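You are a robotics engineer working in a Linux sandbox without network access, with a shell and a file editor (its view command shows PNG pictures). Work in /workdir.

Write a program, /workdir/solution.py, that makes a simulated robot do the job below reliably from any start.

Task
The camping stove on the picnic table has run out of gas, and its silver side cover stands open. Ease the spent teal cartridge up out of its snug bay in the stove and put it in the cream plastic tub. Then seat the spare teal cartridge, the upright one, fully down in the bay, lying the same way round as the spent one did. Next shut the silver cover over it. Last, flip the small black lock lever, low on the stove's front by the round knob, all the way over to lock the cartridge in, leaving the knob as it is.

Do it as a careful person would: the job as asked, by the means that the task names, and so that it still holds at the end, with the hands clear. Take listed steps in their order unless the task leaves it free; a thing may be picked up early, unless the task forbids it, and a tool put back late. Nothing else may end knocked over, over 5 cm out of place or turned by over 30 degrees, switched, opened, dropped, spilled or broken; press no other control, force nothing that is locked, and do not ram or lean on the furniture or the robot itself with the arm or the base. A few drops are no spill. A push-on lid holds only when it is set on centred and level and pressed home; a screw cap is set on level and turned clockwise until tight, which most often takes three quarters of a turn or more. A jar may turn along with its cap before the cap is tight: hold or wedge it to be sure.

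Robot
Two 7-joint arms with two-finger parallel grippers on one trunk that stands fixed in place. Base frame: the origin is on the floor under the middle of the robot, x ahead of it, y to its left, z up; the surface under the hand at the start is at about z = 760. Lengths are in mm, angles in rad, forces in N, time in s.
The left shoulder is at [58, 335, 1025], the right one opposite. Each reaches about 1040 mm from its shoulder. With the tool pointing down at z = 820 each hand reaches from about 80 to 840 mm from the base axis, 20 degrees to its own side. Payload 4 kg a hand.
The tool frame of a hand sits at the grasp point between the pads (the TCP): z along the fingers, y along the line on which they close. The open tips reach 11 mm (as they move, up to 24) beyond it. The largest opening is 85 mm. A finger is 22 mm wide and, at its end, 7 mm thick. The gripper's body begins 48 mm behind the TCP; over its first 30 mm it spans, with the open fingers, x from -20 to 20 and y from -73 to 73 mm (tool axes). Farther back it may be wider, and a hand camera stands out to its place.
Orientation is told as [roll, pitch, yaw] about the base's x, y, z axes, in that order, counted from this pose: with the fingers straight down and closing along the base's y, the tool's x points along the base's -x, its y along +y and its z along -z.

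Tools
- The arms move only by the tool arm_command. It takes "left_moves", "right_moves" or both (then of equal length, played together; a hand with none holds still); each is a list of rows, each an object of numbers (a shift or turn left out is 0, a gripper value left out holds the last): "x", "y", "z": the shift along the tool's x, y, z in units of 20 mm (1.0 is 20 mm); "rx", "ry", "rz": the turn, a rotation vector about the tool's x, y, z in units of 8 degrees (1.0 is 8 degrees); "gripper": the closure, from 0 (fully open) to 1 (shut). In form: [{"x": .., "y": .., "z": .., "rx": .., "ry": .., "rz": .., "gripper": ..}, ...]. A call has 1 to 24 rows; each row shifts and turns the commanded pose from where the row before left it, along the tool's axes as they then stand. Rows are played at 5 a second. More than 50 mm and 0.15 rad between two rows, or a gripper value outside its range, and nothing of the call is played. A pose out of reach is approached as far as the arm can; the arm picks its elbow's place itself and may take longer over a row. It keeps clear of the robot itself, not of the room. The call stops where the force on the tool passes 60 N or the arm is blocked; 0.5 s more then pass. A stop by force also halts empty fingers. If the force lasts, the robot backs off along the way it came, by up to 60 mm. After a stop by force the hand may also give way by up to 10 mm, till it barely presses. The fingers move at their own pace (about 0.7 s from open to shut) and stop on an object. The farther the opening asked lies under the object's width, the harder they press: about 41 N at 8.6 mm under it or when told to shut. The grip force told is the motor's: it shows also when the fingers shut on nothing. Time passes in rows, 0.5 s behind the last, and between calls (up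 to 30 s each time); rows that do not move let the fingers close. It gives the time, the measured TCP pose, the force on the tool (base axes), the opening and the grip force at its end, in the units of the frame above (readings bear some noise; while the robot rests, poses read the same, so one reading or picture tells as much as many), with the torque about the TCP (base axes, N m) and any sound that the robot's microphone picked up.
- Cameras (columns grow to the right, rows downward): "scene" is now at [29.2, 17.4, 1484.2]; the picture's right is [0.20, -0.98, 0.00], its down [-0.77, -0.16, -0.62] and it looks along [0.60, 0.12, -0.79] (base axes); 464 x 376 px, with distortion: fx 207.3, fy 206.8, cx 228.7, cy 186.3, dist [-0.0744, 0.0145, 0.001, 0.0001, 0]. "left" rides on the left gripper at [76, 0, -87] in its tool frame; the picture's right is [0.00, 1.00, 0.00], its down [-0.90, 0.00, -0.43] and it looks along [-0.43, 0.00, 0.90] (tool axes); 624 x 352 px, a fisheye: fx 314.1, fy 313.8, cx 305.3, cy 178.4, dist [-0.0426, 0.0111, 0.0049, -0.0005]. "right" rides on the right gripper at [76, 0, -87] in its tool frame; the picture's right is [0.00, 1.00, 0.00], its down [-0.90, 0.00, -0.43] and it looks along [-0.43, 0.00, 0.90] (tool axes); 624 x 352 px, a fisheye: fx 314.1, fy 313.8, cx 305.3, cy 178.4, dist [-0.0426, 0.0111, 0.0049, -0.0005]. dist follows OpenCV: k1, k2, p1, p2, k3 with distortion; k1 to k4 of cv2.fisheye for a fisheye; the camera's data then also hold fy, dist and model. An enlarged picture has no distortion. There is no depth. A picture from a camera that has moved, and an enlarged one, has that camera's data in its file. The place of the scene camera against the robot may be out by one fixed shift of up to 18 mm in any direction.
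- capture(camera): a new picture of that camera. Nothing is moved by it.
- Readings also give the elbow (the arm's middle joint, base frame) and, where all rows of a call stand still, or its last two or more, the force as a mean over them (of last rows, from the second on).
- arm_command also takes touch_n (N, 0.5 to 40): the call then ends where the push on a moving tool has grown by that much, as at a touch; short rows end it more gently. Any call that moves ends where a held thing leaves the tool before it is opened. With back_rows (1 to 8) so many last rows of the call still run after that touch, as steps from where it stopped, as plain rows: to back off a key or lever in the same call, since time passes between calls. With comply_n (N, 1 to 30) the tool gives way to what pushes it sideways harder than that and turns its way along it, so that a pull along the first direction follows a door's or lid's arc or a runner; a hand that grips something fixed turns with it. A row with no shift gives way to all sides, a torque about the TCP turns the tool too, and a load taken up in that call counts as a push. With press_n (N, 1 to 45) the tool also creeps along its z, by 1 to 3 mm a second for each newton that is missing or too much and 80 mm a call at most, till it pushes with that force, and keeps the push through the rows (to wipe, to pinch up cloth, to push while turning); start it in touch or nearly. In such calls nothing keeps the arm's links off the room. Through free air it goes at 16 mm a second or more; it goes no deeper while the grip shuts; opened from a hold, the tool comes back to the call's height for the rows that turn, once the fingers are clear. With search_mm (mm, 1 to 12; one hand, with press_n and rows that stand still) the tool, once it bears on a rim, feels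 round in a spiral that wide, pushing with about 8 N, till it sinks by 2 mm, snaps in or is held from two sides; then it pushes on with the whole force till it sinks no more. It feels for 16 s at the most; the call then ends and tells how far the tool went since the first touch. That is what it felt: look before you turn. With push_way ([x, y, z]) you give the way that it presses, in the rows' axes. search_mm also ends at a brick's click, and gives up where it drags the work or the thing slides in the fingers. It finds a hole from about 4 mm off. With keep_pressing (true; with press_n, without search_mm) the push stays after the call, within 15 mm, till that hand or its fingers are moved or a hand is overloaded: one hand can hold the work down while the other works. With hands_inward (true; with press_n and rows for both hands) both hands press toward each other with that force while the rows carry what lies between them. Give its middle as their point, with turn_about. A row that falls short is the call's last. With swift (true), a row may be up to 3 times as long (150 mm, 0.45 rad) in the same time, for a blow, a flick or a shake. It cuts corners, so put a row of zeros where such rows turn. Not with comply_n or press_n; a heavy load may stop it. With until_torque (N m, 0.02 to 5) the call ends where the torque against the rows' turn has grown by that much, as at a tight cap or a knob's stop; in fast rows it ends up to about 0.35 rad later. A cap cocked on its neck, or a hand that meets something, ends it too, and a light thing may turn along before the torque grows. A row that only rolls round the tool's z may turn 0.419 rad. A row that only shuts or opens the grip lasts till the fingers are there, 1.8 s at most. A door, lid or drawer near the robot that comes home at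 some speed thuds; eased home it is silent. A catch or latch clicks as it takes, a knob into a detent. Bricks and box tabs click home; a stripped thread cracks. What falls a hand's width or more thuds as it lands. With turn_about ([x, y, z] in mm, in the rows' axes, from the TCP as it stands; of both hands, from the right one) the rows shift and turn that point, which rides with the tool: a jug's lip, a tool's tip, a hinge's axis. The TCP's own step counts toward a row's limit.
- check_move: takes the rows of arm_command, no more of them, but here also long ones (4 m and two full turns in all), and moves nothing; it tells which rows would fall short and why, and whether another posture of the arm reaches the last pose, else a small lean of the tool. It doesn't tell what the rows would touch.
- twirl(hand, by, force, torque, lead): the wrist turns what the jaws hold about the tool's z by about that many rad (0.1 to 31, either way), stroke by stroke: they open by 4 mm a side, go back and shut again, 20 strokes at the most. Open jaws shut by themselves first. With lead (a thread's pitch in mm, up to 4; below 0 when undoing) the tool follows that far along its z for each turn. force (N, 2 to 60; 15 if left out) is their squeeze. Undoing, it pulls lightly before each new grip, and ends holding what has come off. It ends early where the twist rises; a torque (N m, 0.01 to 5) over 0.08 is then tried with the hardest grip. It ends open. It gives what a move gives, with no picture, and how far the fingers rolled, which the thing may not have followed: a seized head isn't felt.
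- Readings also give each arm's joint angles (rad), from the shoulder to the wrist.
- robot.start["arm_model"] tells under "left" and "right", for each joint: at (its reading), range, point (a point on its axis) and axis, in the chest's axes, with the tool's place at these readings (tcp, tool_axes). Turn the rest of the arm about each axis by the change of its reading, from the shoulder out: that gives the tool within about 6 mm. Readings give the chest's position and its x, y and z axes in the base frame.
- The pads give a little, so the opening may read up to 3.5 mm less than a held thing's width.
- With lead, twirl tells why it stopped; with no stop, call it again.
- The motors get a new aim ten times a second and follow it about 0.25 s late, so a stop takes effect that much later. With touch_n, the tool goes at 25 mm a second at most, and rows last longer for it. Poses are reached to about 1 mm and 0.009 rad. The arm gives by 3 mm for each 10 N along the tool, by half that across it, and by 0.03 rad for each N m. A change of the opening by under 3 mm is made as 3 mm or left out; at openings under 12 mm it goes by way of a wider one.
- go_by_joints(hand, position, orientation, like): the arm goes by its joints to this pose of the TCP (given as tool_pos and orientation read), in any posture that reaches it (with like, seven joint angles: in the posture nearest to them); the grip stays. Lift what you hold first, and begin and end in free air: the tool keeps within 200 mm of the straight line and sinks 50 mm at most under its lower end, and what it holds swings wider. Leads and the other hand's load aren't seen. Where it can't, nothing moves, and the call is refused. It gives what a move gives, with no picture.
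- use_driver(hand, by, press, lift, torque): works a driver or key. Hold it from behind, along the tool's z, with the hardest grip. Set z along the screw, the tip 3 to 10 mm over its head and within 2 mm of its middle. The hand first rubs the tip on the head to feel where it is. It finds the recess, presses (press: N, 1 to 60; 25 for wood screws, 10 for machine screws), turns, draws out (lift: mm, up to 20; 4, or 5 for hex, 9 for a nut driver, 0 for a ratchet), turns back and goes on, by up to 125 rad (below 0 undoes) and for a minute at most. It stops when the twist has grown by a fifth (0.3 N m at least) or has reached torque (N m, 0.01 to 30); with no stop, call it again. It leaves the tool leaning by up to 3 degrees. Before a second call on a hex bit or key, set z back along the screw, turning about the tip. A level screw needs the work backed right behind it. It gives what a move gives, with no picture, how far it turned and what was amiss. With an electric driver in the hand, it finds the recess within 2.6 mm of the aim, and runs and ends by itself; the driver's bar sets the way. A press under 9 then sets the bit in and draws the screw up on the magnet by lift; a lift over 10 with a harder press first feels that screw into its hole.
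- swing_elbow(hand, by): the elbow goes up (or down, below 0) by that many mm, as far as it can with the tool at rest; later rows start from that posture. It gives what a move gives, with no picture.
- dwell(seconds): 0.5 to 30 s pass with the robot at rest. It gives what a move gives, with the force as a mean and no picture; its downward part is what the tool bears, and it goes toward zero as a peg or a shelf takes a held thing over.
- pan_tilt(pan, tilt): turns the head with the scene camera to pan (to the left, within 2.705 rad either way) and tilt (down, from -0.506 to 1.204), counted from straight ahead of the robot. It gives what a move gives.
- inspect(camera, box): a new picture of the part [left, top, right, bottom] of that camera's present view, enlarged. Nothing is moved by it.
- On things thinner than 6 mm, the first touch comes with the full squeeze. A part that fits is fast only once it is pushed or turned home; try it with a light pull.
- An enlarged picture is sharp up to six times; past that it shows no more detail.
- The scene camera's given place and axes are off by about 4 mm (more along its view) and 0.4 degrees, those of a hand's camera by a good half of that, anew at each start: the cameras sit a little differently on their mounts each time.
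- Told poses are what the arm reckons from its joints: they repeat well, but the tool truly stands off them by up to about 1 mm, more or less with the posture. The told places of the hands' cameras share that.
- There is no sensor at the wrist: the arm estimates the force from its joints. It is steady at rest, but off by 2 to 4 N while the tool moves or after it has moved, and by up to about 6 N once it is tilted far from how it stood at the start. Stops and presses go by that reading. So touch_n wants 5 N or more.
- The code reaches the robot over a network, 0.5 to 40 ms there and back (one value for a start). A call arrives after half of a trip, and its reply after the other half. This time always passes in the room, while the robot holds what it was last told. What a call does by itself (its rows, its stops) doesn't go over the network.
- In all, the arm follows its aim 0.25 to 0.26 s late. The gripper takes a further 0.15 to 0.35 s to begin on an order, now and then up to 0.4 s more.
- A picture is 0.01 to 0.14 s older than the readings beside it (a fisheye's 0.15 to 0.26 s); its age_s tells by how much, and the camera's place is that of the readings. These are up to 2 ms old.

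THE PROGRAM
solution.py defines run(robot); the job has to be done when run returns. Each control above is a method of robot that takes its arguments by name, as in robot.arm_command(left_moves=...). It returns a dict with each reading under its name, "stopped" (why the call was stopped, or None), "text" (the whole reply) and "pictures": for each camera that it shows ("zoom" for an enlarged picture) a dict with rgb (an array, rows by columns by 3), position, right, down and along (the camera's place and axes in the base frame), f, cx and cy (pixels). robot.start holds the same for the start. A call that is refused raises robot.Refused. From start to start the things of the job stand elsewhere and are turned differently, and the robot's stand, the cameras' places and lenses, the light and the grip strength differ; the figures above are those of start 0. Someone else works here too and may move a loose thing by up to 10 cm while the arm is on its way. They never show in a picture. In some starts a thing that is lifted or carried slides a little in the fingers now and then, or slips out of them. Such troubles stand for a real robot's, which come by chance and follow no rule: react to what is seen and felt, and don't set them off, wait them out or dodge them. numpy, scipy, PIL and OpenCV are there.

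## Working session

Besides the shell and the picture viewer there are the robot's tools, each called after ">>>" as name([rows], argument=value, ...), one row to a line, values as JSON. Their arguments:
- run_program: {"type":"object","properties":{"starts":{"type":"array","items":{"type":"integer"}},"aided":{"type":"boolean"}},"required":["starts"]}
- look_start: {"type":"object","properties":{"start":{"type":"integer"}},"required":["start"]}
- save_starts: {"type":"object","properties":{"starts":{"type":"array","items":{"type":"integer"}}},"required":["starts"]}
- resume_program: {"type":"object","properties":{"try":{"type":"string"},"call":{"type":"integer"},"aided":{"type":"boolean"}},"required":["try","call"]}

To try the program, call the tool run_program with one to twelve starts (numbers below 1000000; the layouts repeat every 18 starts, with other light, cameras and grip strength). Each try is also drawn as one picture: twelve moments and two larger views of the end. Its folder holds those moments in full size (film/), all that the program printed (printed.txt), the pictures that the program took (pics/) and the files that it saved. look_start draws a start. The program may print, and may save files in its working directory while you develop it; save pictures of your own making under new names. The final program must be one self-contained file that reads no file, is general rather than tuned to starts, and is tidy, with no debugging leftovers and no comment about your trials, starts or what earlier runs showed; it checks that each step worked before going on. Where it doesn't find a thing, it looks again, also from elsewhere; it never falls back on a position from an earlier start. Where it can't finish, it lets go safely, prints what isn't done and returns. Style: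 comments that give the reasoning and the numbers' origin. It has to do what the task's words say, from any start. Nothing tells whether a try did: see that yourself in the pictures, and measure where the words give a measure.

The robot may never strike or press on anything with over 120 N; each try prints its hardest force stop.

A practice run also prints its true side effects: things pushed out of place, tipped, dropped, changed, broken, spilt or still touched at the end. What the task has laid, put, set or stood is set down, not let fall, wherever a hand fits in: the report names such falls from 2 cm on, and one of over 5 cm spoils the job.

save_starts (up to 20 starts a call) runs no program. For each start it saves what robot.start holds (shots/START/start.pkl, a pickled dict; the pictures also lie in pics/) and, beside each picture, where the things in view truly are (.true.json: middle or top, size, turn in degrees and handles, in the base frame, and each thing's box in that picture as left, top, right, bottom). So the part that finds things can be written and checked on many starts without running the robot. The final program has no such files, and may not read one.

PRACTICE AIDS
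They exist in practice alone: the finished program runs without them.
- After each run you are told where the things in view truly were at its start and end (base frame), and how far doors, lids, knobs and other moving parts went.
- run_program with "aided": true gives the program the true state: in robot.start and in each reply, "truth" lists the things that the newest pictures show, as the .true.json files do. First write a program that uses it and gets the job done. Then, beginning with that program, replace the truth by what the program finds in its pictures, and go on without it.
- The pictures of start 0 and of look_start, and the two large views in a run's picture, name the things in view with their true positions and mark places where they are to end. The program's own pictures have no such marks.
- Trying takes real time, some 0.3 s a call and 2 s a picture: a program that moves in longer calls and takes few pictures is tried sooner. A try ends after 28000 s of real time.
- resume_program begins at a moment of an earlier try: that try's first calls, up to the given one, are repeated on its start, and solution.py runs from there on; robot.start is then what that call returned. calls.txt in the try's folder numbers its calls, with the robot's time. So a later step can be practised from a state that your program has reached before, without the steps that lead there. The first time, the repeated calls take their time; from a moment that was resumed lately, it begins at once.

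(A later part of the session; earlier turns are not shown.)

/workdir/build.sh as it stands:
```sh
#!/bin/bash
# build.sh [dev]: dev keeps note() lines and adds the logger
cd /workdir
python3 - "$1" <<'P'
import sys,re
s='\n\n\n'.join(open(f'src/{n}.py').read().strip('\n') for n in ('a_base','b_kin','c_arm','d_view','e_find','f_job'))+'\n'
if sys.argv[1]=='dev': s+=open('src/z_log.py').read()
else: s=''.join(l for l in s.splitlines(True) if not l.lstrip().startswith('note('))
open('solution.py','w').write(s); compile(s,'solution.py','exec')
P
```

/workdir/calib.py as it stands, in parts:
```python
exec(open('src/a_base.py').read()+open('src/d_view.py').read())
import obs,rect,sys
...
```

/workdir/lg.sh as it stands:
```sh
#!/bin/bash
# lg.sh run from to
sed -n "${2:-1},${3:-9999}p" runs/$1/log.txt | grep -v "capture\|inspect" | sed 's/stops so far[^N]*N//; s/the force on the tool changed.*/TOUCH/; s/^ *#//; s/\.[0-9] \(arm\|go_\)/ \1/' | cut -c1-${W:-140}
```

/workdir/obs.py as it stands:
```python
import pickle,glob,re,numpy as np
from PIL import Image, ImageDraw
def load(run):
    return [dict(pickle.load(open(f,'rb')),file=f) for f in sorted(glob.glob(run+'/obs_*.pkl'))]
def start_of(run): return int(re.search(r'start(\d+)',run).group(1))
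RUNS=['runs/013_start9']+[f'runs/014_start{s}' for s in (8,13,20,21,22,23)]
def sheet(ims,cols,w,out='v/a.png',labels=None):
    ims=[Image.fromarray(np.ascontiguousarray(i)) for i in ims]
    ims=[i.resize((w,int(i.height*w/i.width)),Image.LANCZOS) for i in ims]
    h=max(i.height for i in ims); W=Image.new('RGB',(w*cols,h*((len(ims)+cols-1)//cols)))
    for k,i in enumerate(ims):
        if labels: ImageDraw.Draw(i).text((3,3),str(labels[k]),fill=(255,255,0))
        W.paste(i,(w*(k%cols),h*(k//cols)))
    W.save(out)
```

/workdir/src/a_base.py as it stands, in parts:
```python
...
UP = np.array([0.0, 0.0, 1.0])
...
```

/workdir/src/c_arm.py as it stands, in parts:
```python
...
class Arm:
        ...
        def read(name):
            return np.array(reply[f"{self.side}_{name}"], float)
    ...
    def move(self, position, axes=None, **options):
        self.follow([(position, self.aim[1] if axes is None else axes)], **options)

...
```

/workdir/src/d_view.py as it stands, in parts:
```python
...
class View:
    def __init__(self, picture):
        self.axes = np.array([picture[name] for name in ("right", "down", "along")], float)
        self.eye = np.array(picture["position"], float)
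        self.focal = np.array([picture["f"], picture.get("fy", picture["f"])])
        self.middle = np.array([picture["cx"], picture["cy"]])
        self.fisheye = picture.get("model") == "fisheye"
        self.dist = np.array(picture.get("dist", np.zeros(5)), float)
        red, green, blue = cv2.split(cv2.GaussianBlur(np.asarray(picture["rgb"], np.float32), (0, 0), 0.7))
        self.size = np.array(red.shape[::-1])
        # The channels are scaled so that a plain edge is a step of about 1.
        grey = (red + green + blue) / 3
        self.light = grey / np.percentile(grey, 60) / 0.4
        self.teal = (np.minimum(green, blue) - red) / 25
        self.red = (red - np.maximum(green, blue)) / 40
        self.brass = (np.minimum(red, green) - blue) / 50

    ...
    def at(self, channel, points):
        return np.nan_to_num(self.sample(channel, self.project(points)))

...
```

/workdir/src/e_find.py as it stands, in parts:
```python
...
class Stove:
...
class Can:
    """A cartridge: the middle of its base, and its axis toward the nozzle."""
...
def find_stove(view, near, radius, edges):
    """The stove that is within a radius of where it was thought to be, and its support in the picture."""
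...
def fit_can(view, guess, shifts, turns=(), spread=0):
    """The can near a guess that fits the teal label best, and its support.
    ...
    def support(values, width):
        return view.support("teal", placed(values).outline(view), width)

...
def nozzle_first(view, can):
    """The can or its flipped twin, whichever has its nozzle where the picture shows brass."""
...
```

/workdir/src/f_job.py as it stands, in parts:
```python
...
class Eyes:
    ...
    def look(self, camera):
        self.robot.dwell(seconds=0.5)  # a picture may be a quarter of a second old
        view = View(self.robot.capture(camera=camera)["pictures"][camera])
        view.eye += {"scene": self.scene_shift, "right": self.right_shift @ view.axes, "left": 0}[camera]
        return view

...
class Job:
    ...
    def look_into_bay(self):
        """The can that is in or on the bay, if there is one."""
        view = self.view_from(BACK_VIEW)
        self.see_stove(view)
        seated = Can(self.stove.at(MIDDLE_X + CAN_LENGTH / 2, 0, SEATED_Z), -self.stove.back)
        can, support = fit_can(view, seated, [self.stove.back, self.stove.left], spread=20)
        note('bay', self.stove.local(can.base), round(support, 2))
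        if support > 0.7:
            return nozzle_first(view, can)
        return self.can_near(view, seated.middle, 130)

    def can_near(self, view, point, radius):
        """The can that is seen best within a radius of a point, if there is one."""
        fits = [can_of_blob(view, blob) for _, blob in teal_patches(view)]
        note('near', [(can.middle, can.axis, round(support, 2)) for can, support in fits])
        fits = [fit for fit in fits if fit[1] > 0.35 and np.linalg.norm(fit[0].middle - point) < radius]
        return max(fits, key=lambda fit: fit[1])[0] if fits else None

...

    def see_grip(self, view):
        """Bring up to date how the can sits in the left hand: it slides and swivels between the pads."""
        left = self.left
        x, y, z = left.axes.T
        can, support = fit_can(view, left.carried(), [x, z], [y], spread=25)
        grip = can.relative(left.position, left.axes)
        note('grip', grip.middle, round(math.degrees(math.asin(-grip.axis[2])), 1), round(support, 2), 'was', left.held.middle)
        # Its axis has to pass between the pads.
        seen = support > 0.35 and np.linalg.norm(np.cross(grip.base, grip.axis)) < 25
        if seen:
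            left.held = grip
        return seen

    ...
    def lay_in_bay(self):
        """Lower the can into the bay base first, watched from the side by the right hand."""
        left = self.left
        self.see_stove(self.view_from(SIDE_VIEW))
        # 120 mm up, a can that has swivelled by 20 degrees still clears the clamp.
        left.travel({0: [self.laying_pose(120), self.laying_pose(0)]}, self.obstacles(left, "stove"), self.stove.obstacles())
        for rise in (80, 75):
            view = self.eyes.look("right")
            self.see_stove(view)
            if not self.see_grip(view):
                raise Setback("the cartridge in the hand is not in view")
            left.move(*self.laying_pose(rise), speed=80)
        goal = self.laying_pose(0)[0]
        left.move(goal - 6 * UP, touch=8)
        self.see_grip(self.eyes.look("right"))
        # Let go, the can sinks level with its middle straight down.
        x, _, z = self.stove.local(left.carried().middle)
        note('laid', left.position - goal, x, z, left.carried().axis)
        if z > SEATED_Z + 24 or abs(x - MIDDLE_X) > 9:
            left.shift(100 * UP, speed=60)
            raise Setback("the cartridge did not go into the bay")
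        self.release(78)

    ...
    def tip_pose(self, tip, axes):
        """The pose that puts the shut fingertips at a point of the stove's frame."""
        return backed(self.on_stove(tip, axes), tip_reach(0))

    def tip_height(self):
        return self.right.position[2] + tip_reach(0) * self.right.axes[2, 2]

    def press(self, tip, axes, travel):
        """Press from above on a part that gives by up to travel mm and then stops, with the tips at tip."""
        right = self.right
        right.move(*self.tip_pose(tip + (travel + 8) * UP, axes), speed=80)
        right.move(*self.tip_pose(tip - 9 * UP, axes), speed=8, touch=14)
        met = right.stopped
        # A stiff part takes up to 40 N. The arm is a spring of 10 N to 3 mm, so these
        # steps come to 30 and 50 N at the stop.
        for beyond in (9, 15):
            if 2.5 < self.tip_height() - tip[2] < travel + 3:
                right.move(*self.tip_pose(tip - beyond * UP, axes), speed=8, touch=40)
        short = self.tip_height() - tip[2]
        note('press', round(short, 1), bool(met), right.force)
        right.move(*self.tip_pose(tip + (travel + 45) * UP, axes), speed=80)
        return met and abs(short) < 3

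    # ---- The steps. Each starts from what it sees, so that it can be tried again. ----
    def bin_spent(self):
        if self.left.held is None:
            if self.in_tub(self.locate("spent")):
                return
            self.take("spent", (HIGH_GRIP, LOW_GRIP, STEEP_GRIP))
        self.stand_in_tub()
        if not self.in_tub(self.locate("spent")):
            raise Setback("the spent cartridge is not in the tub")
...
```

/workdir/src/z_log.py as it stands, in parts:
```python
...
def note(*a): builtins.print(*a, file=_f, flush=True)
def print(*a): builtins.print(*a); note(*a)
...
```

View /workdir/v/a.png

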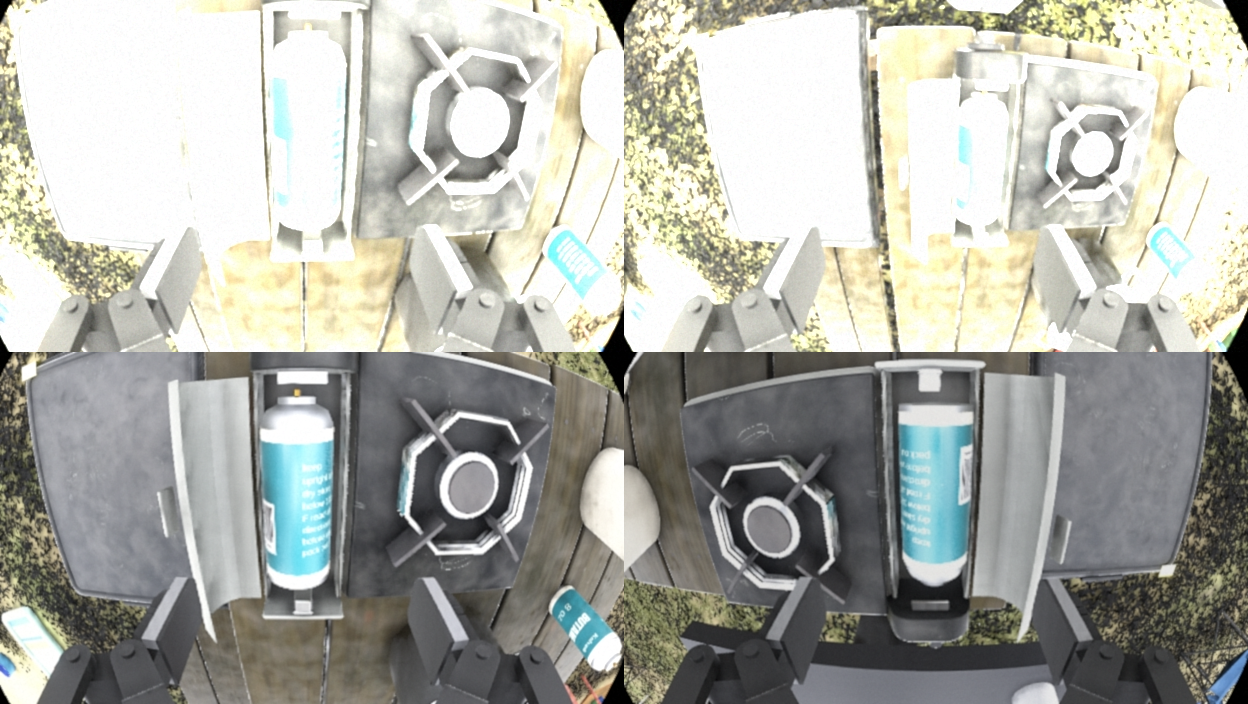

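```bash
cd /workdir && python3 - <<'E'
import re
p='src/d_view.py'; s=open(p).read()
old=s[s.index("        # The channels are scaled so that"):s.index("        self.red =")]
new='''        # The channels are scaled so that a plain edge is a step of about 1. In a
        # washed-out picture the steps are only as high as there is room below white.
        grey = (red + green + blue) / 3
        dark, middling = np.percentile(grey, [25, 60])
        self.light = grey / (0.4 * max(20, min(middling, 255 - dark)))
        self.teal = (np.minimum(green, blue) - red) / np.clip((255 - dark) / 5, 8, 25)
'''
s=s.replace(old,new); open(p,'w').write(s)
E
./build.sh dev; cat > t_ox.py <<'E'
import obs,numpy as np,solution as S
np.set_printoptions(precision=2,suppress=True)
o=obs.load('runs/015_start24')
ims=[]
for x in [x for x in o if x['camera']=='right'][:3]:
    v=S.View(x['pic']); 
    st,sup=S.find_stove(v,S.Stove(504,-125,0),130,S.ALL_EDGES)
    print(st.pose,sup)
    seated=S.Can(st.at(S.MIDDLE_X+91,0,S.SEATED_Z),-st.back)
    can,sup=S.fit_can(v,seated,[st.back,st.left],spread=20); print(can.middle,sup)
    ims+=[np.clip(v.teal*100,0,255).astype(np.uint8)[...,None].repeat(3,2)]
obs.sheet(ims[:1],1,624)
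E
python3 t_ox.py; python3 - <<'E'
import glob,numpy as np
from PIL import Image
for cam in ('scene','left','right'):
    r=[]
    for f in glob.glob(f'/workdir/shots/*/pics/*{cam}.png'):
        g=np.array(Image.open(f).convert('RGB')).mean(2); r.append((*np.percentile(g,[25,60]).round(),int(f.split('/')[3])))
    r.sort(); print(cam,len(r),r[:3],r[-6:])
E
```

```text
[ 505.64 -121.36   -0.35] 0.42240147911958387
[ 504.56 -125.07  809.  ] 0.5578036934209228
[ 506.35 -121.64   -0.35] 0.4420574962147273
[ 504.4  -125.15  809.  ] 0.5569514116972463
[ 505.51 -121.59    0.03] 0.5134043874529334
[ 504.65 -125.26  809.  ] 0.5599000416011016
scene 98 [(np.float64(43.0), np.float64(74.0), 94), (np.float64(44.0), np.float64(71.0), 42), (np.float64(45.0), np.float64(71.0), 0)] [(np.float64(71.0), np.float64(102.0), 100), (np.float64(71.0), np.float64(111.0), 73), (np.float64(73.0), np.float64(109.0), 50), (np.float64(74.0), np.float64(114.0), 48), (np.float64(79.0), np.float64(118.0), 17), (np.float64(80.0), np.float64(117.0), 75)]
left 98 [(np.float64(43.0), np.float64(76.0), 70), (np.float64(51.0), np.float64(87.0), 76), (np.float64(53.0), np.float64(89.0), 52)] [(np.float64(84.0), np.float64(119.0), 39), (np.float64(85.0), np.float64(127.0), 50), (np.float64(85.0), np.float64(132.0), 79), (np.float64(86.0), np.float64(123.0), 66), (np.float64(86.0), np.float64(135.0), 34), (np.float64(92.0), np.float64(133.0), 45)]
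right 98 [(np.float64(43.0), np.float64(68.0), 15), (np.float64(49.0), np.float64(77.0), 32), (np.float64(50.0), np.float64(82.0), 37)] [(np.float64(92.0), np.float64(134.0), 3), (np.float64(92.0), np.float64(136.0), 73), (np.float64(95.0), np.float64(133.0), 97), (np.float64(97.0), np.float64(142.0), 75), (np.float64(98.0), np.float64(147.0), 99), (np.float64(203.0), np.float64(250.0), 24)]
```

View /workdir/v/a.png

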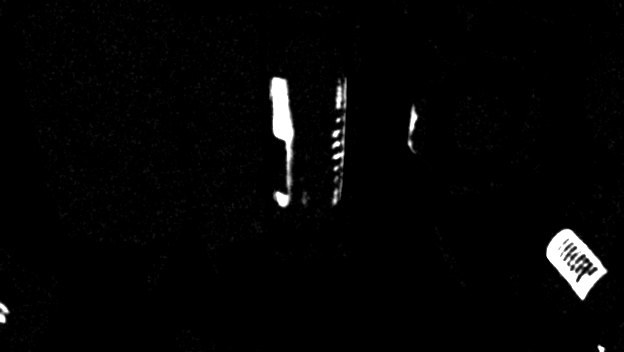

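```bash
cd /workdir && grep -h "^grip\|^bay\|^pick\|^laid\|^floor" runs/021*/log.txt runs/022*/log.txt | cut -c1-110 | awk '{k=$1; a[k]=a[k] "\n" $0} END{for(k in a) print a[k]}'
```

```text
bay [ 88.03  -4.99 809.  ] 0.86
bay [ 88.    -4.92 809.  ] 0.86
bay [ 95.77   1.29 809.  ] 0.91
bay [ 88.08  -4.97 809.  ] 0.86
bay [ 88.09  -5.1  809.  ] 0.87
bay [ 87.15  -0.33 809.  ] 0.93
bay [ 87.82  -5.2  809.  ] 0.89
bay [ 88.19  -5.12 809.  ] 0.9
bay [ 89.83  -4.83 809.  ] 0.89
bay [ 88.01  -5.11 809.  ] 0.88
bay [ 88.04  -5.1  809.  ] 0.87
bay [ 89.41  -0.08 809.  ] 0.98
bay [ 87.58  -5.13 809.  ] 0.87
bay [ 87.5   -5.09 809.  ] 0.88
bay [ 90.39   3.96 809.  ] 0.94

laid [ 0.47  0.13 -0.51] 81.38798517494146 776.6954978818483 [-0.98  0.01  0.18]
laid [-0.76 -0.6  -1.89] -3.0897353777068615 822.4360883545628 [-0.99  0.    0.17]
laid [ 0.77 -1.69 -1.89] -1.3934717114416948 824.7300812159843 [-0.99  0.01  0.17]
laid [ 0.12 -1.2  -1.71] -1.520052227465768 822.1398934702295 [-0.99  0.    0.14]
laid [ 0.48 -0.28 -1.02] -2.007913014154825 824.6549813900161 [-0.98 -0.    0.18]

pick [720.51 415.65 851.  ] [0. 0. 1.] 0.87
pick [720.24 415.53 851.  ] [0. 0. 1.] 0.81
pick [751.25 237.97 851.  ] [0. 0. 1.] 0.87
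pick [750.88 239.01 851.  ] [0. 0. 1.] 0.8
pick [749.68 302.08 851.  ] [0. 0. 1.] 0.83
pick [749.68 301.76 851.  ] [0. 0. 1.] 0.77
pick [711.15 371.71 851.  ] [0. 0. 1.] 0.92
pick [710.69 372.22 851.  ] [0. 0. 1.] 0.88
pick [671.02 513.97 851.  ] [0. 0. 1.] 0.87
pick [671.37 512.58 851.  ] [0. 0. 1.] 0.84

floor [455.86 377.37 764.19] [ 0.  -0.1 -2.4]
floor [551.5  361.86 761.34] [ 0.1 -0.6 -6.1]
floor [546.12 406.76 761.21] [-1.1 -0.9 -2.4]
floor [490.33 395.77 761.91] [-1.2 -1.  -2.2]
floor [400.18 587.37 762.65] [-0.4  1.  -2.6]

grip [-21.36   0.    44.42] 55.6 0.84 was [-29.7   0.   35.7]
grip [-16.8    0.    28.05] 45.6 0.9 was [-13.93   0.    19.75]
grip [-17.78   0.    27.64] 46.2 0.84 was [-16.8    0.    28.05]
grip [-18.11   0.    27.36] 46.3 0.58 was [-17.78   0.    27.64]
grip [-15.94   0.    50.91] 61.5 0.83 was [-29.7   0.   35.7]
grip [-10.66  -0.    22.25] 34.5 0.76 was [-13.93   0.    19.75]
grip [-12.98  -0.    20.72] 34.7 0.71 was [-10.66  -0.    22.25]
grip [-12.78  -0.    20.67] 32.7 0.34 was [-12.98  -0.    20.72]
grip [-2.99 -0.   61.06] 79.0 0.86 was [-29.7   0.   35.7]
grip [-14.52   0.    19.09] 34.7 0.84 was [-13.93   0.    19.75]
grip [-14.78  -0.    19.36] 34.6 0.81 was [-14.52   0.    19.09]
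grip [-15.37  -0.    18.9 ] 33.7 0.46 was [-14.78  -0.    19.36]
grip [-22.51   0.    55.7 ] 58.6 0.86 was [-29.7   0.   35.7]
grip [-13.22   0.    22.2 ] 35.3 0.79 was [-13.93   0.    19.75]
grip [-13.11   0.    22.13] 35.2 0.72 was [-13.22   0.    22.2 ]
grip [-13.67   0.    22.16] 33.9 0.45 was [-13.11   0.    22.13]
grip [-4.6  -0.   43.83] 16.9 0.35 was [-29.7   0.   35.7]
grip [-5.24 -0.   53.38] 71.8 0.81 was [-29.7   0.   35.7]
grip [-15.58   0.    19.58] 34.1 0.83 was [-13.93   0.    19.75]
grip [-15.76   0.    20.13] 33.5 0.8 was [-15.58   0.    19.58]
grip [-15.97   0.    19.58] 33.3 0.45 was [-15.76   0.    20.13]
```

```bash
cd /workdir && python3 - <<'E'
p='src/f_job.py'; s=open(p).read()
def rep(a,b):
    global s
    assert s.count(a)==1,(a,s.count(a)); s=s.replace(a,b)
old=s[s.index('        right.move(*self.tip_pose(tip - 9 * UP, axes), speed=8, touch=14)'):s.index("    # ---- The steps. Each")]
rep(old,'''        # A light press is tried first; a stiff part takes up to 40 N. Arm and fingers
        # give by up to 0.6 mm for each N, so the aim lies that far beyond the stop.
        for force in (15, 40):
            right.move(*self.tip_pose(tip - (0.6 * force + 5) * UP, axes), speed=10, touch=force)
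            short = self.tip_height() - tip[2]
            note('press', force, round(short, 1), bool(right.stopped), right.force)
            if not 2.5 < short < travel + 3:
                break
        right.move(*self.tip_pose(tip + (travel + 45) * UP, axes), speed=80)
        return abs(short) < 3.5

''')
rep('''"""Press from above on a part that gives by up to travel mm and then stops, with the tips at tip."""''',
    '''"""Press from above on a part that gives by up to travel mm. True if it stopped the tips at tip."""''')
rep('''        if support > 0.7:
            return nozzle_first(view, can)
        return self.can_near(view, seated.middle, 130)

    def can_near(self, view, point, radius):
        """The can that is seen best within a radius of a point, if there is one."""
''','''        # A can that is not seated fits badly so, but so does a label that is washed out by glare.
        loose = None if support > 0.7 else self.can_near(view, seated.middle, 130, max(0.35, support + 0.1))
        return nozzle_first(view, can) if loose is None and support > 0.4 else loose

    def can_near(self, view, point, radius, least=0.35):
        """The can within a radius of a point that is seen best, if there is one with that much support."""
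''')
rep("fit[1] > 0.35 and np.linalg.norm(fit[0].middle - point)","fit[1] > least and np.linalg.norm(fit[0].middle - point)")
rep("def see_grip(self, view):","def see_grip(self, view, least=0.5):")
rep("seen = support > 0.35 and np.linalg","seen = support > least and np.linalg")
rep('''        self.see_grip(self.eyes.look("right"))
''','''        self.see_grip(self.eyes.look("right"), least=0.3)  # the walls hide half of it now
''')
open(p,'w').write(s)
E
./build.sh dev
```

```text
(no output)
```

>>> run_program(starts=[24,0,1,3,6,7,9,10], aided=true)

```text
start 24: the program ran to its end; ended at 296 s after 175 calls; force stops 0; side effects: none; picture: runs/023_start24/film.png
truly, at the start (base frame, mm): butane cartridge middle [504.0, -127.0, 809.0], turned -90.0 degrees; mixing tub middle [433.0, 353.0, 823.0], turned 52.0 degrees; butane cartridge middle [702.0, 325.0, 851.0], turned 94.0 degrees; cartridge bay top [507.0, -122.0, 776.0], turned -90.0 degrees; cartridge cover middle [508.0, -211.0, 847.0], turned to 115.0 degrees (shut 0.0, open 115.0); cartridge lock lever middle [339.0, -83.0, 802.0], turned to 0.0 degrees (shut 0.0, open 50.0); stove knob middle [344.0, -129.0, 816.0], turned to 0.0 degrees (shut 0.0, open 160.0); cartridge clamp middle [622.0, -122.0, 816.0], slid to 0.0 (shut 0.0, open 43.0); butane stove middle [493.0, -2.0, 807.0], turned -90.0 degrees
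truly, at the end (base frame, mm): butane cartridge middle [442.0, 361.0, 855.0], turned -27.0 degrees; mixing tub middle [433.0, 353.0, 823.0], turned 52.0 degrees; butane cartridge middle [670.0, 330.0, 851.0], turned 79.0 degrees; cartridge bay top [510.0, -131.0, 776.0], turned -89.0 degrees; cartridge cover middle [513.0, -220.0, 847.0], turned to 115.0 degrees (shut 0.0, open 115.0); cartridge lock lever middle [341.0, -97.0, 802.0], turned to 0.1 degrees (shut 0.0, open 50.0)
truly, parts that move: cartridge cover turns from 0 (shut) to 115 (open) degrees: 115 at the start, 115 to 115 on the way, 115 at the end; cartridge lock lever turns from 0 (shut) to 50 (open) degrees: 0 at the start, 0 to 0.2 on the way, 0.1 at the end; stove knob turns from 0 (shut) to 160 (open) degrees: 0 at the start, 0 to 0 on the way, 0 at the end; cartridge clamp slides from 0 (shut) to 43 (open) mm: 0 at the start, 0 to 0.2 on the way, 0.1 at the end
Setback: the left hand missed the cartridge.
Setback: the left arm finds no free way.
Setback: the cartridge slipped out of the right hand.
Setback: the cartridge slipped out of the right hand.
Setback: the stove is not in view.
Setback: the cartridge in the hand is not in view.
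Setback: the cartridge in the hand is not in view.
Setback: the cartridge in the hand is not in view.
Setback: the cartridge in the hand is not in view.
Setback: the cartridge in the hand is not in view.
Setback: the cartridge in the hand is not in view.
Not done: seat the spare cartridge; shut the cover; flip the lock lever.

start 0: the program ran to its end; ended at 199 s after 113 calls; force stops 0; side effects: none; picture: runs/023_start0/film.png
truly, at the start (base frame, mm): butane cartridge middle [554.0, -49.0, 809.0], turned -90.0 degrees; mixing tub middle [573.0, 467.0, 823.0], turned 89.0 degrees; butane cartridge middle [770.0, 422.0, 851.0], turned -70.0 degrees; cartridge cover middle [558.0, -133.0, 847.0], turned to 115.0 degrees (shut 0.0, open 115.0); cartridge lock lever middle [389.0, -5.0, 802.0], turned to 0.0 degrees (shut 0.0, open 50.0); stove knob middle [394.0, -51.0, 816.0], turned to 0.0 degrees (shut 0.0, open 160.0); butane stove middle [543.0, 76.0, 807.0], turned -90.0 degrees; cartridge clamp middle [672.0, -44.0, 816.0], slid to 0.0 (shut 0.0, open 43.0)
truly, at the end (base frame, mm): butane cartridge middle [569.0, 468.0, 855.0], turned 7.0 degrees; mixing tub middle [573.0, 467.0, 823.0], turned 89.0 degrees; butane cartridge middle [536.0, -43.0, 809.0], turned 90.0 degrees; cartridge cover middle [558.0, -43.0, 846.0], turned to -0.0 degrees (shut 0.0, open 115.0); cartridge lock lever middle [389.0, -5.0, 790.0], turned to 50.0 degrees (shut 0.0, open 50.0)
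truly, parts that move: cartridge cover turns from 0 (shut) to 115 (open) degrees: 115 at the start, -0 to 115 on the way, -0 at the end; cartridge lock lever turns from 0 (shut) to 50 (open) degrees: 0 at the start, 0 to 50 on the way, 50 at the end; stove knob turns from 0 (shut) to 160 (open) degrees: 0 at the start, 0 to 0 on the way, 0 at the end; cartridge clamp slides from 0 (shut) to 43 (open) mm: 0 at the start, 0 to 43 on the way, 43 at the end
Done.

start 1: the program ran to its end; ended at 205 s after 112 calls; force stops 0; side effects: none; picture: runs/023_start1/film.png
truly, at the start (base frame, mm): butane cartridge middle [504.0, -141.0, 809.0], turned -90.0 degrees; mixing tub middle [446.0, 455.0, 823.0], turned -119.0 degrees; butane cartridge middle [692.0, 353.0, 851.0], turned -128.0 degrees; cartridge bay top [507.0, -136.0, 776.0], turned -90.0 degrees; cartridge cover middle [508.0, -225.0, 847.0], turned to 115.0 degrees (shut 0.0, open 115.0); cartridge lock lever middle [339.0, -97.0, 802.0], turned to 0.0 degrees (shut 0.0, open 50.0); stove knob middle [344.0, -143.0, 816.0], turned to 0.0 degrees (shut 0.0, open 160.0); butane stove middle [493.0, -16.0, 807.0], turned -90.0 degrees; cartridge clamp middle [622.0, -136.0, 816.0], slid to 0.0 (shut 0.0, open 43.0)
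truly, at the end (base frame, mm): butane cartridge middle [442.0, 450.0, 855.0], turned -9.0 degrees; mixing tub middle [446.0, 455.0, 823.0], turned -119.0 degrees; butane cartridge middle [486.0, -142.0, 809.0], turned 90.0 degrees; cartridge bay top [507.0, -136.0, 776.0], turned -90.0 degrees; cartridge cover middle [508.0, -135.0, 846.0], turned to -0.0 degrees (shut 0.0, open 115.0); cartridge lock lever middle [339.0, -97.0, 790.0], turned to 50.0 degrees (shut 0.0, open 50.0)
truly, parts that move: cartridge cover turns from 0 (shut) to 115 (open) degrees: 115 at the start, -0 to 115 on the way, -0 at the end; cartridge lock lever turns from 0 (shut) to 50 (open) degrees: 0 at the start, 0 to 50 on the way, 50 at the end; stove knob turns from 0 (shut) to 160 (open) degrees: 0 at the start, 0 to 0 on the way, 0 at the end; cartridge clamp slides from 0 (shut) to 43 (open) mm: 0 at the start, 0 to 43 on the way, 43 at the end
Done.

start 3: the program ran to its end; ended at 218 s after 132 calls; force stops 0; side effects: none; picture: runs/023_start3/film.png
truly, at the start (base frame, mm): butane cartridge middle [454.0, -194.0, 809.0], turned -90.0 degrees; mixing tub middle [500.0, 493.0, 823.0], turned -138.0 degrees; butane cartridge middle [670.0, 304.0, 851.0], turned -38.0 degrees; cartridge bay top [457.0, -189.0, 776.0], turned -90.0 degrees; cartridge cover middle [458.0, -278.0, 847.0], turned to 115.0 degrees (shut 0.0, open 115.0); cartridge lock lever middle [289.0, -150.0, 802.0], turned to 0.0 degrees (shut 0.0, open 50.0); stove knob middle [294.0, -196.0, 816.0], turned to 0.0 degrees (shut 0.0, open 160.0); cartridge clamp middle [572.0, -189.0, 816.0], slid to 0.0 (shut 0.0, open 43.0); butane stove middle [443.0, -69.0, 807.0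], turned -90.0 degrees; pot lid middle [725.0, 32.0, 927.0], turned -135.0 degrees
truly, at the end (base frame, mm): butane cartridge middle [499.0, 493.0, 855.0], turned -10.0 degrees; mixing tub middle [500.0, 493.0, 823.0], turned -138.0 degrees; butane cartridge middle [454.0, -195.0, 809.0], turned -90.0 degrees; cartridge bay top [457.0, -189.0, 776.0], turned -90.0 degrees; cartridge cover middle [458.0, -188.0, 846.0], turned to -0.0 degrees (shut 0.0, open 115.0); cartridge lock lever middle [289.0, -150.0, 802.0], turned to 0.1 degrees (shut 0.0, open 50.0)
truly, parts that move: cartridge cover turns from 0 (shut) to 115 (open) degrees: 115 at the start, -0 to 115 on the way, -0 at the end; cartridge lock lever turns from 0 (shut) to 50 (open) degrees: 0 at the start, 0 to 0.1 on the way, 0.1 at the end; stove knob turns from 0 (shut) to 160 (open) degrees: 0 at the start, 0 to 0 on the way, 0 at the end; cartridge clamp slides from 0 (shut) to 43 (open) mm: 0 at the start, 0 to 0.1 on the way, 0.1 at the end
Setback: the right arm finds no free way.
Setback: the right arm finds no free way.
Setback: the right arm finds no free way.
Setback: the right arm finds no free way.
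Setback: the right arm finds no free way.
Setback: the right arm finds no free way.
Setback: the right arm finds no free way.
Not done: flip the lock lever.

start 6: the program ran to its end; ended at 206 s after 111 calls; force stops 0; side effects: none; picture: runs/023_start6/film.png
truly, at the start (base frame, mm): butane cartridge middle [504.0, -127.0, 809.0], turned -90.0 degrees; mixing tub middle [433.0, 353.0, 823.0], turned 52.0 degrees; butane cartridge middle [702.0, 325.0, 851.0], turned 94.0 degrees; cartridge bay top [507.0, -122.0, 776.0], turned -90.0 degrees; cartridge cover middle [508.0, -211.0, 847.0], turned to 115.0 degrees (shut 0.0, open 115.0); cartridge lock lever middle [339.0, -83.0, 802.0], turned to 0.0 degrees (shut 0.0, open 50.0); stove knob middle [344.0, -129.0, 816.0], turned to 0.0 degrees (shut 0.0, open 160.0); cartridge clamp middle [622.0, -122.0, 816.0], slid to 0.0 (shut 0.0, open 43.0); butane stove middle [493.0, -2.0, 807.0], turned -90.0 degrees
truly, at the end (base frame, mm): butane cartridge middle [434.0, 359.0, 855.0], turned -26.0 degrees; mixing tub middle [433.0, 353.0, 823.0], turned 52.0 degrees; butane cartridge middle [486.0, -123.0, 809.0], turned -90.0 degrees; cartridge bay top [507.0, -122.0, 776.0], turned -90.0 degrees; cartridge cover middle [508.0, -121.0, 846.0], turned to -0.0 degrees (shut 0.0, open 115.0); cartridge lock lever middle [339.0, -83.0, 790.0], turned to 50.0 degrees (shut 0.0, open 50.0)
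truly, parts that move: cartridge cover turns from 0 (shut) to 115 (open) degrees: 115 at the start, -0 to 115 on the way, -0 at the end; cartridge lock lever turns from 0 (shut) to 50 (open) degrees: 0 at the start, 0 to 50 on the way, 50 at the end; stove knob turns from 0 (shut) to 160 (open) degrees: 0 at the start, 0 to 0 on the way, 0 at the end; cartridge clamp slides from 0 (shut) to 43 (open) mm: 0 at the start, 0 to 43 on the way, 43 at the end
Done.

start 7: the program ran to its end; ended at 222 s after 123 calls; force stops 0; side effects: none; picture: runs/023_start7/film.png
truly, at the start (base frame, mm): butane cartridge middle [504.0, -53.0, 809.0], turned -90.0 degrees; mixing tub middle [458.0, 379.0, 823.0], turned 123.0 degrees; butane cartridge middle [720.0, 418.0, 851.0], turned -70.0 degrees; cartridge bay top [507.0, -48.0, 776.0], turned -90.0 degrees; cartridge cover middle [508.0, -137.0, 847.0], turned to 115.0 degrees (shut 0.0, open 115.0); cartridge lock lever middle [339.0, -9.0, 802.0], turned to 0.0 degrees (shut 0.0, open 50.0); stove knob middle [344.0, -55.0, 816.0], turned to 0.0 degrees (shut 0.0, open 160.0); cartridge clamp middle [622.0, -48.0, 816.0], slid to 0.0 (shut 0.0, open 43.0); butane stove middle [493.0, 72.0, 807.0], turned -90.0 degrees; pot lid middle [775.0, 173.0, 927.0], turned -135.0 degrees
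truly, at the end (base frame, mm): butane cartridge middle [457.0, 384.0, 855.0], turned -27.0 degrees; mixing tub middle [458.0, 379.0, 823.0], turned 123.0 degrees; butane cartridge middle [487.0, -49.0, 809.0], turned 90.0 degrees; cartridge cover middle [509.0, -48.0, 846.0], turned to -0.0 degrees (shut 0.0, open 115.0); cartridge lock lever middle [340.0, -11.0, 790.0], turned to 50.0 degrees (shut 0.0, open 50.0)
truly, parts that move: cartridge cover turns from 0 (shut) to 115 (open) degrees: 115 at the start, -0 to 115 on the way, -0 at the end; cartridge lock lever turns from 0 (shut) to 50 (open) degrees: 0 at the start, 0 to 50 on the way, 50 at the end; stove knob turns from 0 (shut) to 160 (open) degrees: 0 at the start, 0 to 0 on the way, 0 at the end; cartridge clamp slides from 0 (shut) to 43 (open) mm: 0 at the start, 0 to 43 on the way, 43 at the end
Setback: the lever has not gone over.
Done.

start 9: the program ran to its end; ended at 153 s after 140 calls; force stops 0; side effects: none; picture: runs/023_start9/film.png
truly, at the start (base frame, mm): butane cartridge middle [572.0, -191.0, 809.0], turned -90.0 degrees; mixing tub middle [625.0, 498.0, 823.0], turned 52.0 degrees; butane cartridge middle [767.0, 310.0, 851.0], turned 65.0 degrees; cartridge bay top [575.0, -186.0, 776.0], turned -90.0 degrees; cartridge cover middle [576.0, -275.0, 847.0], turned to 115.0 degrees (shut 0.0, open 115.0); cartridge lock lever middle [407.0, -147.0, 802.0], turned to 0.0 degrees (shut 0.0, open 50.0); stove knob middle [412.0, -193.0, 816.0], turned to 0.0 degrees (shut 0.0, open 160.0); butane stove middle [561.0, -66.0, 807.0], turned -90.0 degrees; cartridge clamp middle [690.0, -186.0, 816.0], slid to 0.0 (shut 0.0, open 43.0)
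truly, at the end (base frame, mm): butane cartridge middle [622.0, 495.0, 855.0], turned 51.0 degrees; mixing tub middle [625.0, 498.0, 823.0], turned 52.0 degrees; butane cartridge middle [782.0, 305.0, 851.0], turned 60.0 degrees; cartridge bay top [575.0, -186.0, 776.0], turned -90.0 degrees; cartridge cover middle [576.0, -275.0, 847.0], turned to 115.0 degrees (shut 0.0, open 115.0)
truly, parts that move: cartridge cover turns from 0 (shut) to 115 (open) degrees: 115 at the start, 115 to 115 on the way, 115 at the end; cartridge lock lever turns from 0 (shut) to 50 (open) degrees: 0 at the start, 0 to 0.1 on the way, 0.1 at the end; stove knob turns from 0 (shut) to 160 (open) degrees: 0 at the start, 0 to 0 on the way, 0 at the end; cartridge clamp slides from 0 (shut) to 43 (open) mm: 0 at the start, 0 to 0.1 on the way, 0.1 at the end
Setback: the left arm finds no free way.
Setback: the left arm finds no free way.
Setback: the left arm finds no free way.
Setback: the left arm finds no free way.
Setback: the left arm finds no free way.
Setback: the left arm finds no free way.
Setback: the left arm finds no free way.
Not done: seat the spare cartridge; shut the cover; flip the lock lever.

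start 10: the program ran to its end; ended at 209 s after 115 calls; force stops 0; side effects: none; picture: runs/023_start10/film.png
truly, at the start (base frame, mm): butane cartridge middle [454.0, -20.0, 809.0], turned -90.0 degrees; mixing tub middle [428.0, 510.0, 823.0], turned -34.0 degrees; butane cartridge middle [670.0, 451.0, 851.0], turned -70.0 degrees; cartridge bay top [457.0, -15.0, 776.0], turned -90.0 degrees; cartridge cover middle [458.0, -104.0, 847.0], turned to 115.0 degrees (shut 0.0, open 115.0); cartridge lock lever middle [289.0, 24.0, 802.0], turned to 0.0 degrees (shut 0.0, open 50.0); stove knob middle [294.0, -22.0, 816.0], turned to 0.0 degrees (shut 0.0, open 160.0); cartridge clamp middle [572.0, -15.0, 816.0], slid to 0.0 (shut 0.0, open 43.0); butane stove middle [443.0, 105.0, 807.0], turned -90.0 degrees; pot lid middle [725.0, 206.0, 927.0], turned -135.0 degrees; camp pot middle [725.0, 206.0, 835.0], turned -45.0 degrees
truly, at the end (base frame, mm): butane cartridge middle [429.0, 508.0, 855.0], turned 5.0 degrees; mixing tub middle [428.0, 510.0, 823.0], turned -34.0 degrees; butane cartridge middle [437.0, -17.0, 809.0], turned 90.0 degrees; cartridge cover middle [458.0, -14.0, 846.0], turned to -0.0 degrees (shut 0.0, open 115.0); cartridge lock lever middle [289.0, 24.0, 790.0], turned to 50.0 degrees (shut 0.0, open 50.0)
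truly, parts that move: cartridge cover turns from 0 (shut) to 115 (open) degrees: 115 at the start, -0 to 115 on the way, -0 at the end; cartridge lock lever turns from 0 (shut) to 50 (open) degrees: 0 at the start, 0 to 50 on the way, 50 at the end; stove knob turns from 0 (shut) to 160 (open) degrees: 0 at the start, 0 to 0 on the way, 0 at the end; cartridge clamp slides from 0 (shut) to 43 (open) mm: 0 at the start, 0 to 43 on the way, 43 at the end
Done.
```

```bash
cd /workdir; echo ==3; grep -n "Setback" runs/023_start3/log.txt | head -2; n=$(grep -n "Setback" runs/023_start3/log.txt | head -1 | cut -d: -f1); ./lg.sh 023_start3 $((n-14)) $((n+2)); echo ==7;  n=$(grep -n "Setback" runs/023_start7/log.txt | head -1 | cut -d: -f1); ./lg.sh 023_start7 $((n-9)) $((n+16)); echo ==9;  n=$(grep -n "Setback" runs/023_start9/log.txt | head -1 | cut -d: -f1); ./lg.sh 023_start9 $((n-22)) $((n+2))
```

```text
==3
150:Setback: the right arm finds no free way.
155:Setback: the right arm finds no free way.
94 158 arm r 441.2 -332.8 931.6 o 0 0 180 F 0.8 -1.2 1.7 gap 0.0 20
95 160 arm r 441.6 -332.6 886.6 o 0 0 180 F -1.3 -0.4 1.3 gap 0.0 19
96 166 arm r 442.8 -176.4 898.3 o 0 0 180 F -1.1 -1.7 2.1 gap 0.0 19
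97 166 arm r 443.5 -166.9 895.1 o 0 0 180 F -0.9 -1.1 -0.3 gap 0.0 19
98 170 arm r 443.5 -166.4 874.7 o 0 0 180 F -0.5 1.7 3.1 gap 0.0 19 heard: thud  TOUCH
press 15 -1.2 True [-0.5  1.7  3.1]
99 171 arm r 442.4 -167.9 932.9 o 0 0 179 F 0.1 -0.2 0.6 gap 0.0 19
100 173 arm r 442.9 -168.0 1012.2 o 0 0 179 F 0.9 -0.8 -1.8 gap 0.0 19
101 174 arm r 443.0 -168.0 1012.2 o 0 0 179 F 1.0 -0.8 -1.8 gap 85.1 0
102 179 go_ r 398.1 -174.8 979.1 o -7 -5 -88 F 0.5 1.2 1.3 gap 85.1 0
103 183 go_ r 405.2 -188.6 1010.5 o 0 0 0 F 0.0 -0.3 -0.2 gap 85.1 0
stove [-1.49 -0.99 -0.53] 0.84 80
106 186 arm r 405.2 -188.6 1010.5 o 0 0 0 F 0.0 -0.2 -0.2 gap 0.0 19
Setback: the right arm finds no free way.
107 188 arm r 405.2 -188.5 1010.5 o 0 0 0 F 0.0 -0.2 -0.2 gap 84.8 0
==7
stove [-2.43 -0.53 -0.86] 0.84 80
105 182 arm r 455.9 -47.6 1009.8 o 0 0 -1 F 1.0 1.0 1.4 gap 0.0 26
106 185 go_ r 323.1 -4.4 925.6 o 0 -15 -2 F 1.7 1.0 0.6 gap 0.0 26
107 186 arm r 323.7 -3.1 844.1 o 0 -15 -2 F 0.6 -0.3 2.3 gap 0.0 26
108 191 arm r 323.5 1.6 807.7 o 1 -15 -1 F 0.3 5.3 10.6 gap 0.0 26 heard: click
     TRUE car[487, -49, 809] y90 t90
press 15 -8.2 False [ 0.3  5.3 10.6]
109 193 arm r 323.6 -3.8 882.3 o 0 -15 -2 F 0.7 1.6 1.4 gap 0.0 26
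     TRUE sto[493, 71, 807] y-90 t0
Setback: the lever has not gone over.
110 194 arm r 302.4 -3.2 959.3 o 0 -15 -1 F 0.4 2.8 0.7 gap 0.0 26
111 196 arm r 302.2 -3.2 959.3 o 0 -15 -1 F 0.2 2.4 0.7 gap 85.2 0
112 199 go_ r 453.3 -47.6 1010.5 o 0 0 -2 F 0.7 0.1 1.7 gap 85.2 0
stove [ 1.61 -0.86  0.74] 0.83 80
115 202 arm r 453.1 -47.6 1010.6 o 0 0 -2 F 0.7 0.3 1.6 gap 0.0 25
116 204 go_ r 323.8 -6.4 925.4 o 0 -15 -1 F 1.7 0.2 3.2 gap 0.0 24
117 206 arm r 324.7 -7.7 844.7 o 0 -15 -1 F 1.0 1.6 1.6 gap 0.0 24
118 211 arm r 324.6 -8.0 815.3 o 0 -15 -1 F -1.1 1.1 2.4 gap 0.0 24  TOUCH
press 15 -0.6 True [-1.1  1.1  2.4]
119 212 arm r 324.2 -6.4 881.5 o 0 -15 -1 F 0.3 1.2 -0.4 gap 0.0 24
120 214 arm r 303.3 -6.7 958.7 o 0 -15 -1 F 1.6 1.3 0.3 gap 0.0 24
121 216 arm r 303.7 -6.6 958.1 o 0 -15 -1 F 1.5 0.9 0.7 gap 85.2 0
122 219 go_ r 473.1 -318.4 1047.6 o 0 -9 -63 F -0.3 2.5 1.6 gap 85.2 0
123 222 go_ r 329.6 -619.9 1149.7 o 0 0 -120 F 2.5 2.5 1.9 gap 85.2 0
Done.
==9
pick [767.05 309.72 851.  ] [0. 0. 1.] 0.88
55 102 arm l 728.2 287.7 898.5 o 0 55 -150 F -0.9 2.6 4.9 gap 85.1 0
56 104 arm l 759.6 305.5 872.6 o 0 55 -150 F -0.1 1.2 3.9 gap 85.1 0
57 106 arm l 759.4 305.6 872.8 o 0 55 -150 F 0.2 1.2 3.9 gap 66.0 40
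58 107 arm l 759.9 305.2 898.0 o 0 55 -149 F 0.5 1.4 1.4 gap 66.0 40
     TRUE car[767, 309, 876] y65 t0 in l[-13, 0, 19]
59 108 arm l 759.8 306.2 983.2 o 0 55 -149 F -0.7 1.2 2.2 gap 66.0 40
     TRUE car[768, 310, 961] y65 t0 in l[-13, 1, 20]
60 111 go_ r 600.7 -335.0 1009.1 o -45 0 -180 F 2.1 -0.1 2.8 gap 85.1 0
stove [ 0.57  0.04 -0.23] 0.68 151
63 114 go_ l 784.8 351.6 1304.3 o 74 31 -69 F -0.9 2.8 3.7 gap 66.0 40
     TRUE car[805, 350, 1293] y79 t56 in l[-13, 0, 19]
 go_by_joints REFUSED it found no way there; nothing moved
 go_by_joints REFUSED it found no way there; nothing moved
 go_by_joints REFUSED it found no way there; nothing moved
 go_by_joints REFUSED it found no way there; nothing moved
 go_by_joints REFUSED it found no way there; nothing moved
 go_by_joints REFUSED it found no way there; nothing moved
 go_by_joints REFUSED it found no way there; nothing moved
 go_by_joints REFUSED it found no way there; nothing moved
Setback: the left arm finds no free way.
     TRUE car[805, 351, 1292] y79 t56 in l[-13, -1, 19]
```

```bash
cd /workdir && tail -n +60 runs/023_start9/calls.txt | head -14 | cut -c1-330; n=$(grep -n "Setback" runs/023_start9/log.txt | tail -1 | cut -d: -f1); ./lg.sh 023_start9 $((n-3)) $((n+12)); grep -c REFUSED runs/02[123]*/log.txt
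```

```text
60 111.0 s go_by_joints
61 112.0 s dwell
62 112.0 s capture
63 114.7 s go_by_joints
64 116.4 s dwell
65 116.4 s capture
66 118.4 s dwell
67 118.4 s capture
68 120.2 s dwell
69 120.2 s capture
70 122.1 s dwell
71 122.1 s capture
72 124.0 s dwell
73 124.0 s capture
 go_by_joints REFUSED it found no way there; nothing moved
 go_by_joints REFUSED it found no way there; nothing moved
 go_by_joints REFUSED it found no way there; nothing moved
Setback: the left arm finds no free way.
76 130 go_ l 774.7 299.1 1048.2 o 0 55 -150 F 0.4 1.2 2.5 gap 65.6 40
     TRUE car[783, 304, 1026] y62 t1 in l[-13, 0, 21]
77 131 arm l 774.6 300.3 1019.1 o 0 55 -150 F 1.2 2.7 2.0 gap 65.6 38
     TRUE car[782, 305, 997] y60 t1 in l[-13, 0, 20]
78 138 arm l 774.5 300.1 873.6 o 0 55 -150 F -0.4 1.4 2.2 gap 65.6 38  TOUCH
     TRUE car[782, 304, 851] y60 t0 in l[-14, 0, 20]
floor [781.34 303.75 759.83] [-0.4  1.4  2.2]
79 139 arm l 774.6 300.1 873.8 o 0 55 -150 F -0.4 1.6 3.8 gap 84.7 0
     TRUE car[782, 305, 851] y60 t0
80 141 arm l 710.1 263.4 925.1 o 0 55 -150 F -0.4 1.3 4.6 gap 84.7 0
81 142 arm l 653.3 229.9 971.6 o 0 55 -150 F 1.1 1.7 3.2 gap 84.7 0
82 146 go_ l 744.8 331.2 1115.2 o 12 52 -179 F -0.5 -0.1 3.1 gap 84.7 0
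runs/021_start25/log.txt:0
runs/022_start2/log.txt:0
runs/022_start4/log.txt:0
runs/022_start5/log.txt:0
runs/022_start8/log.txt:8
runs/023_start0/log.txt:0
runs/023_start1/log.txt:0
runs/023_start10/log.txt:0
runs/023_start24/log.txt:0
runs/023_start3/log.txt:0
runs/023_start6/log.txt:0
runs/023_start7/log.txt:0
runs/023_start9/log.txt:56
```

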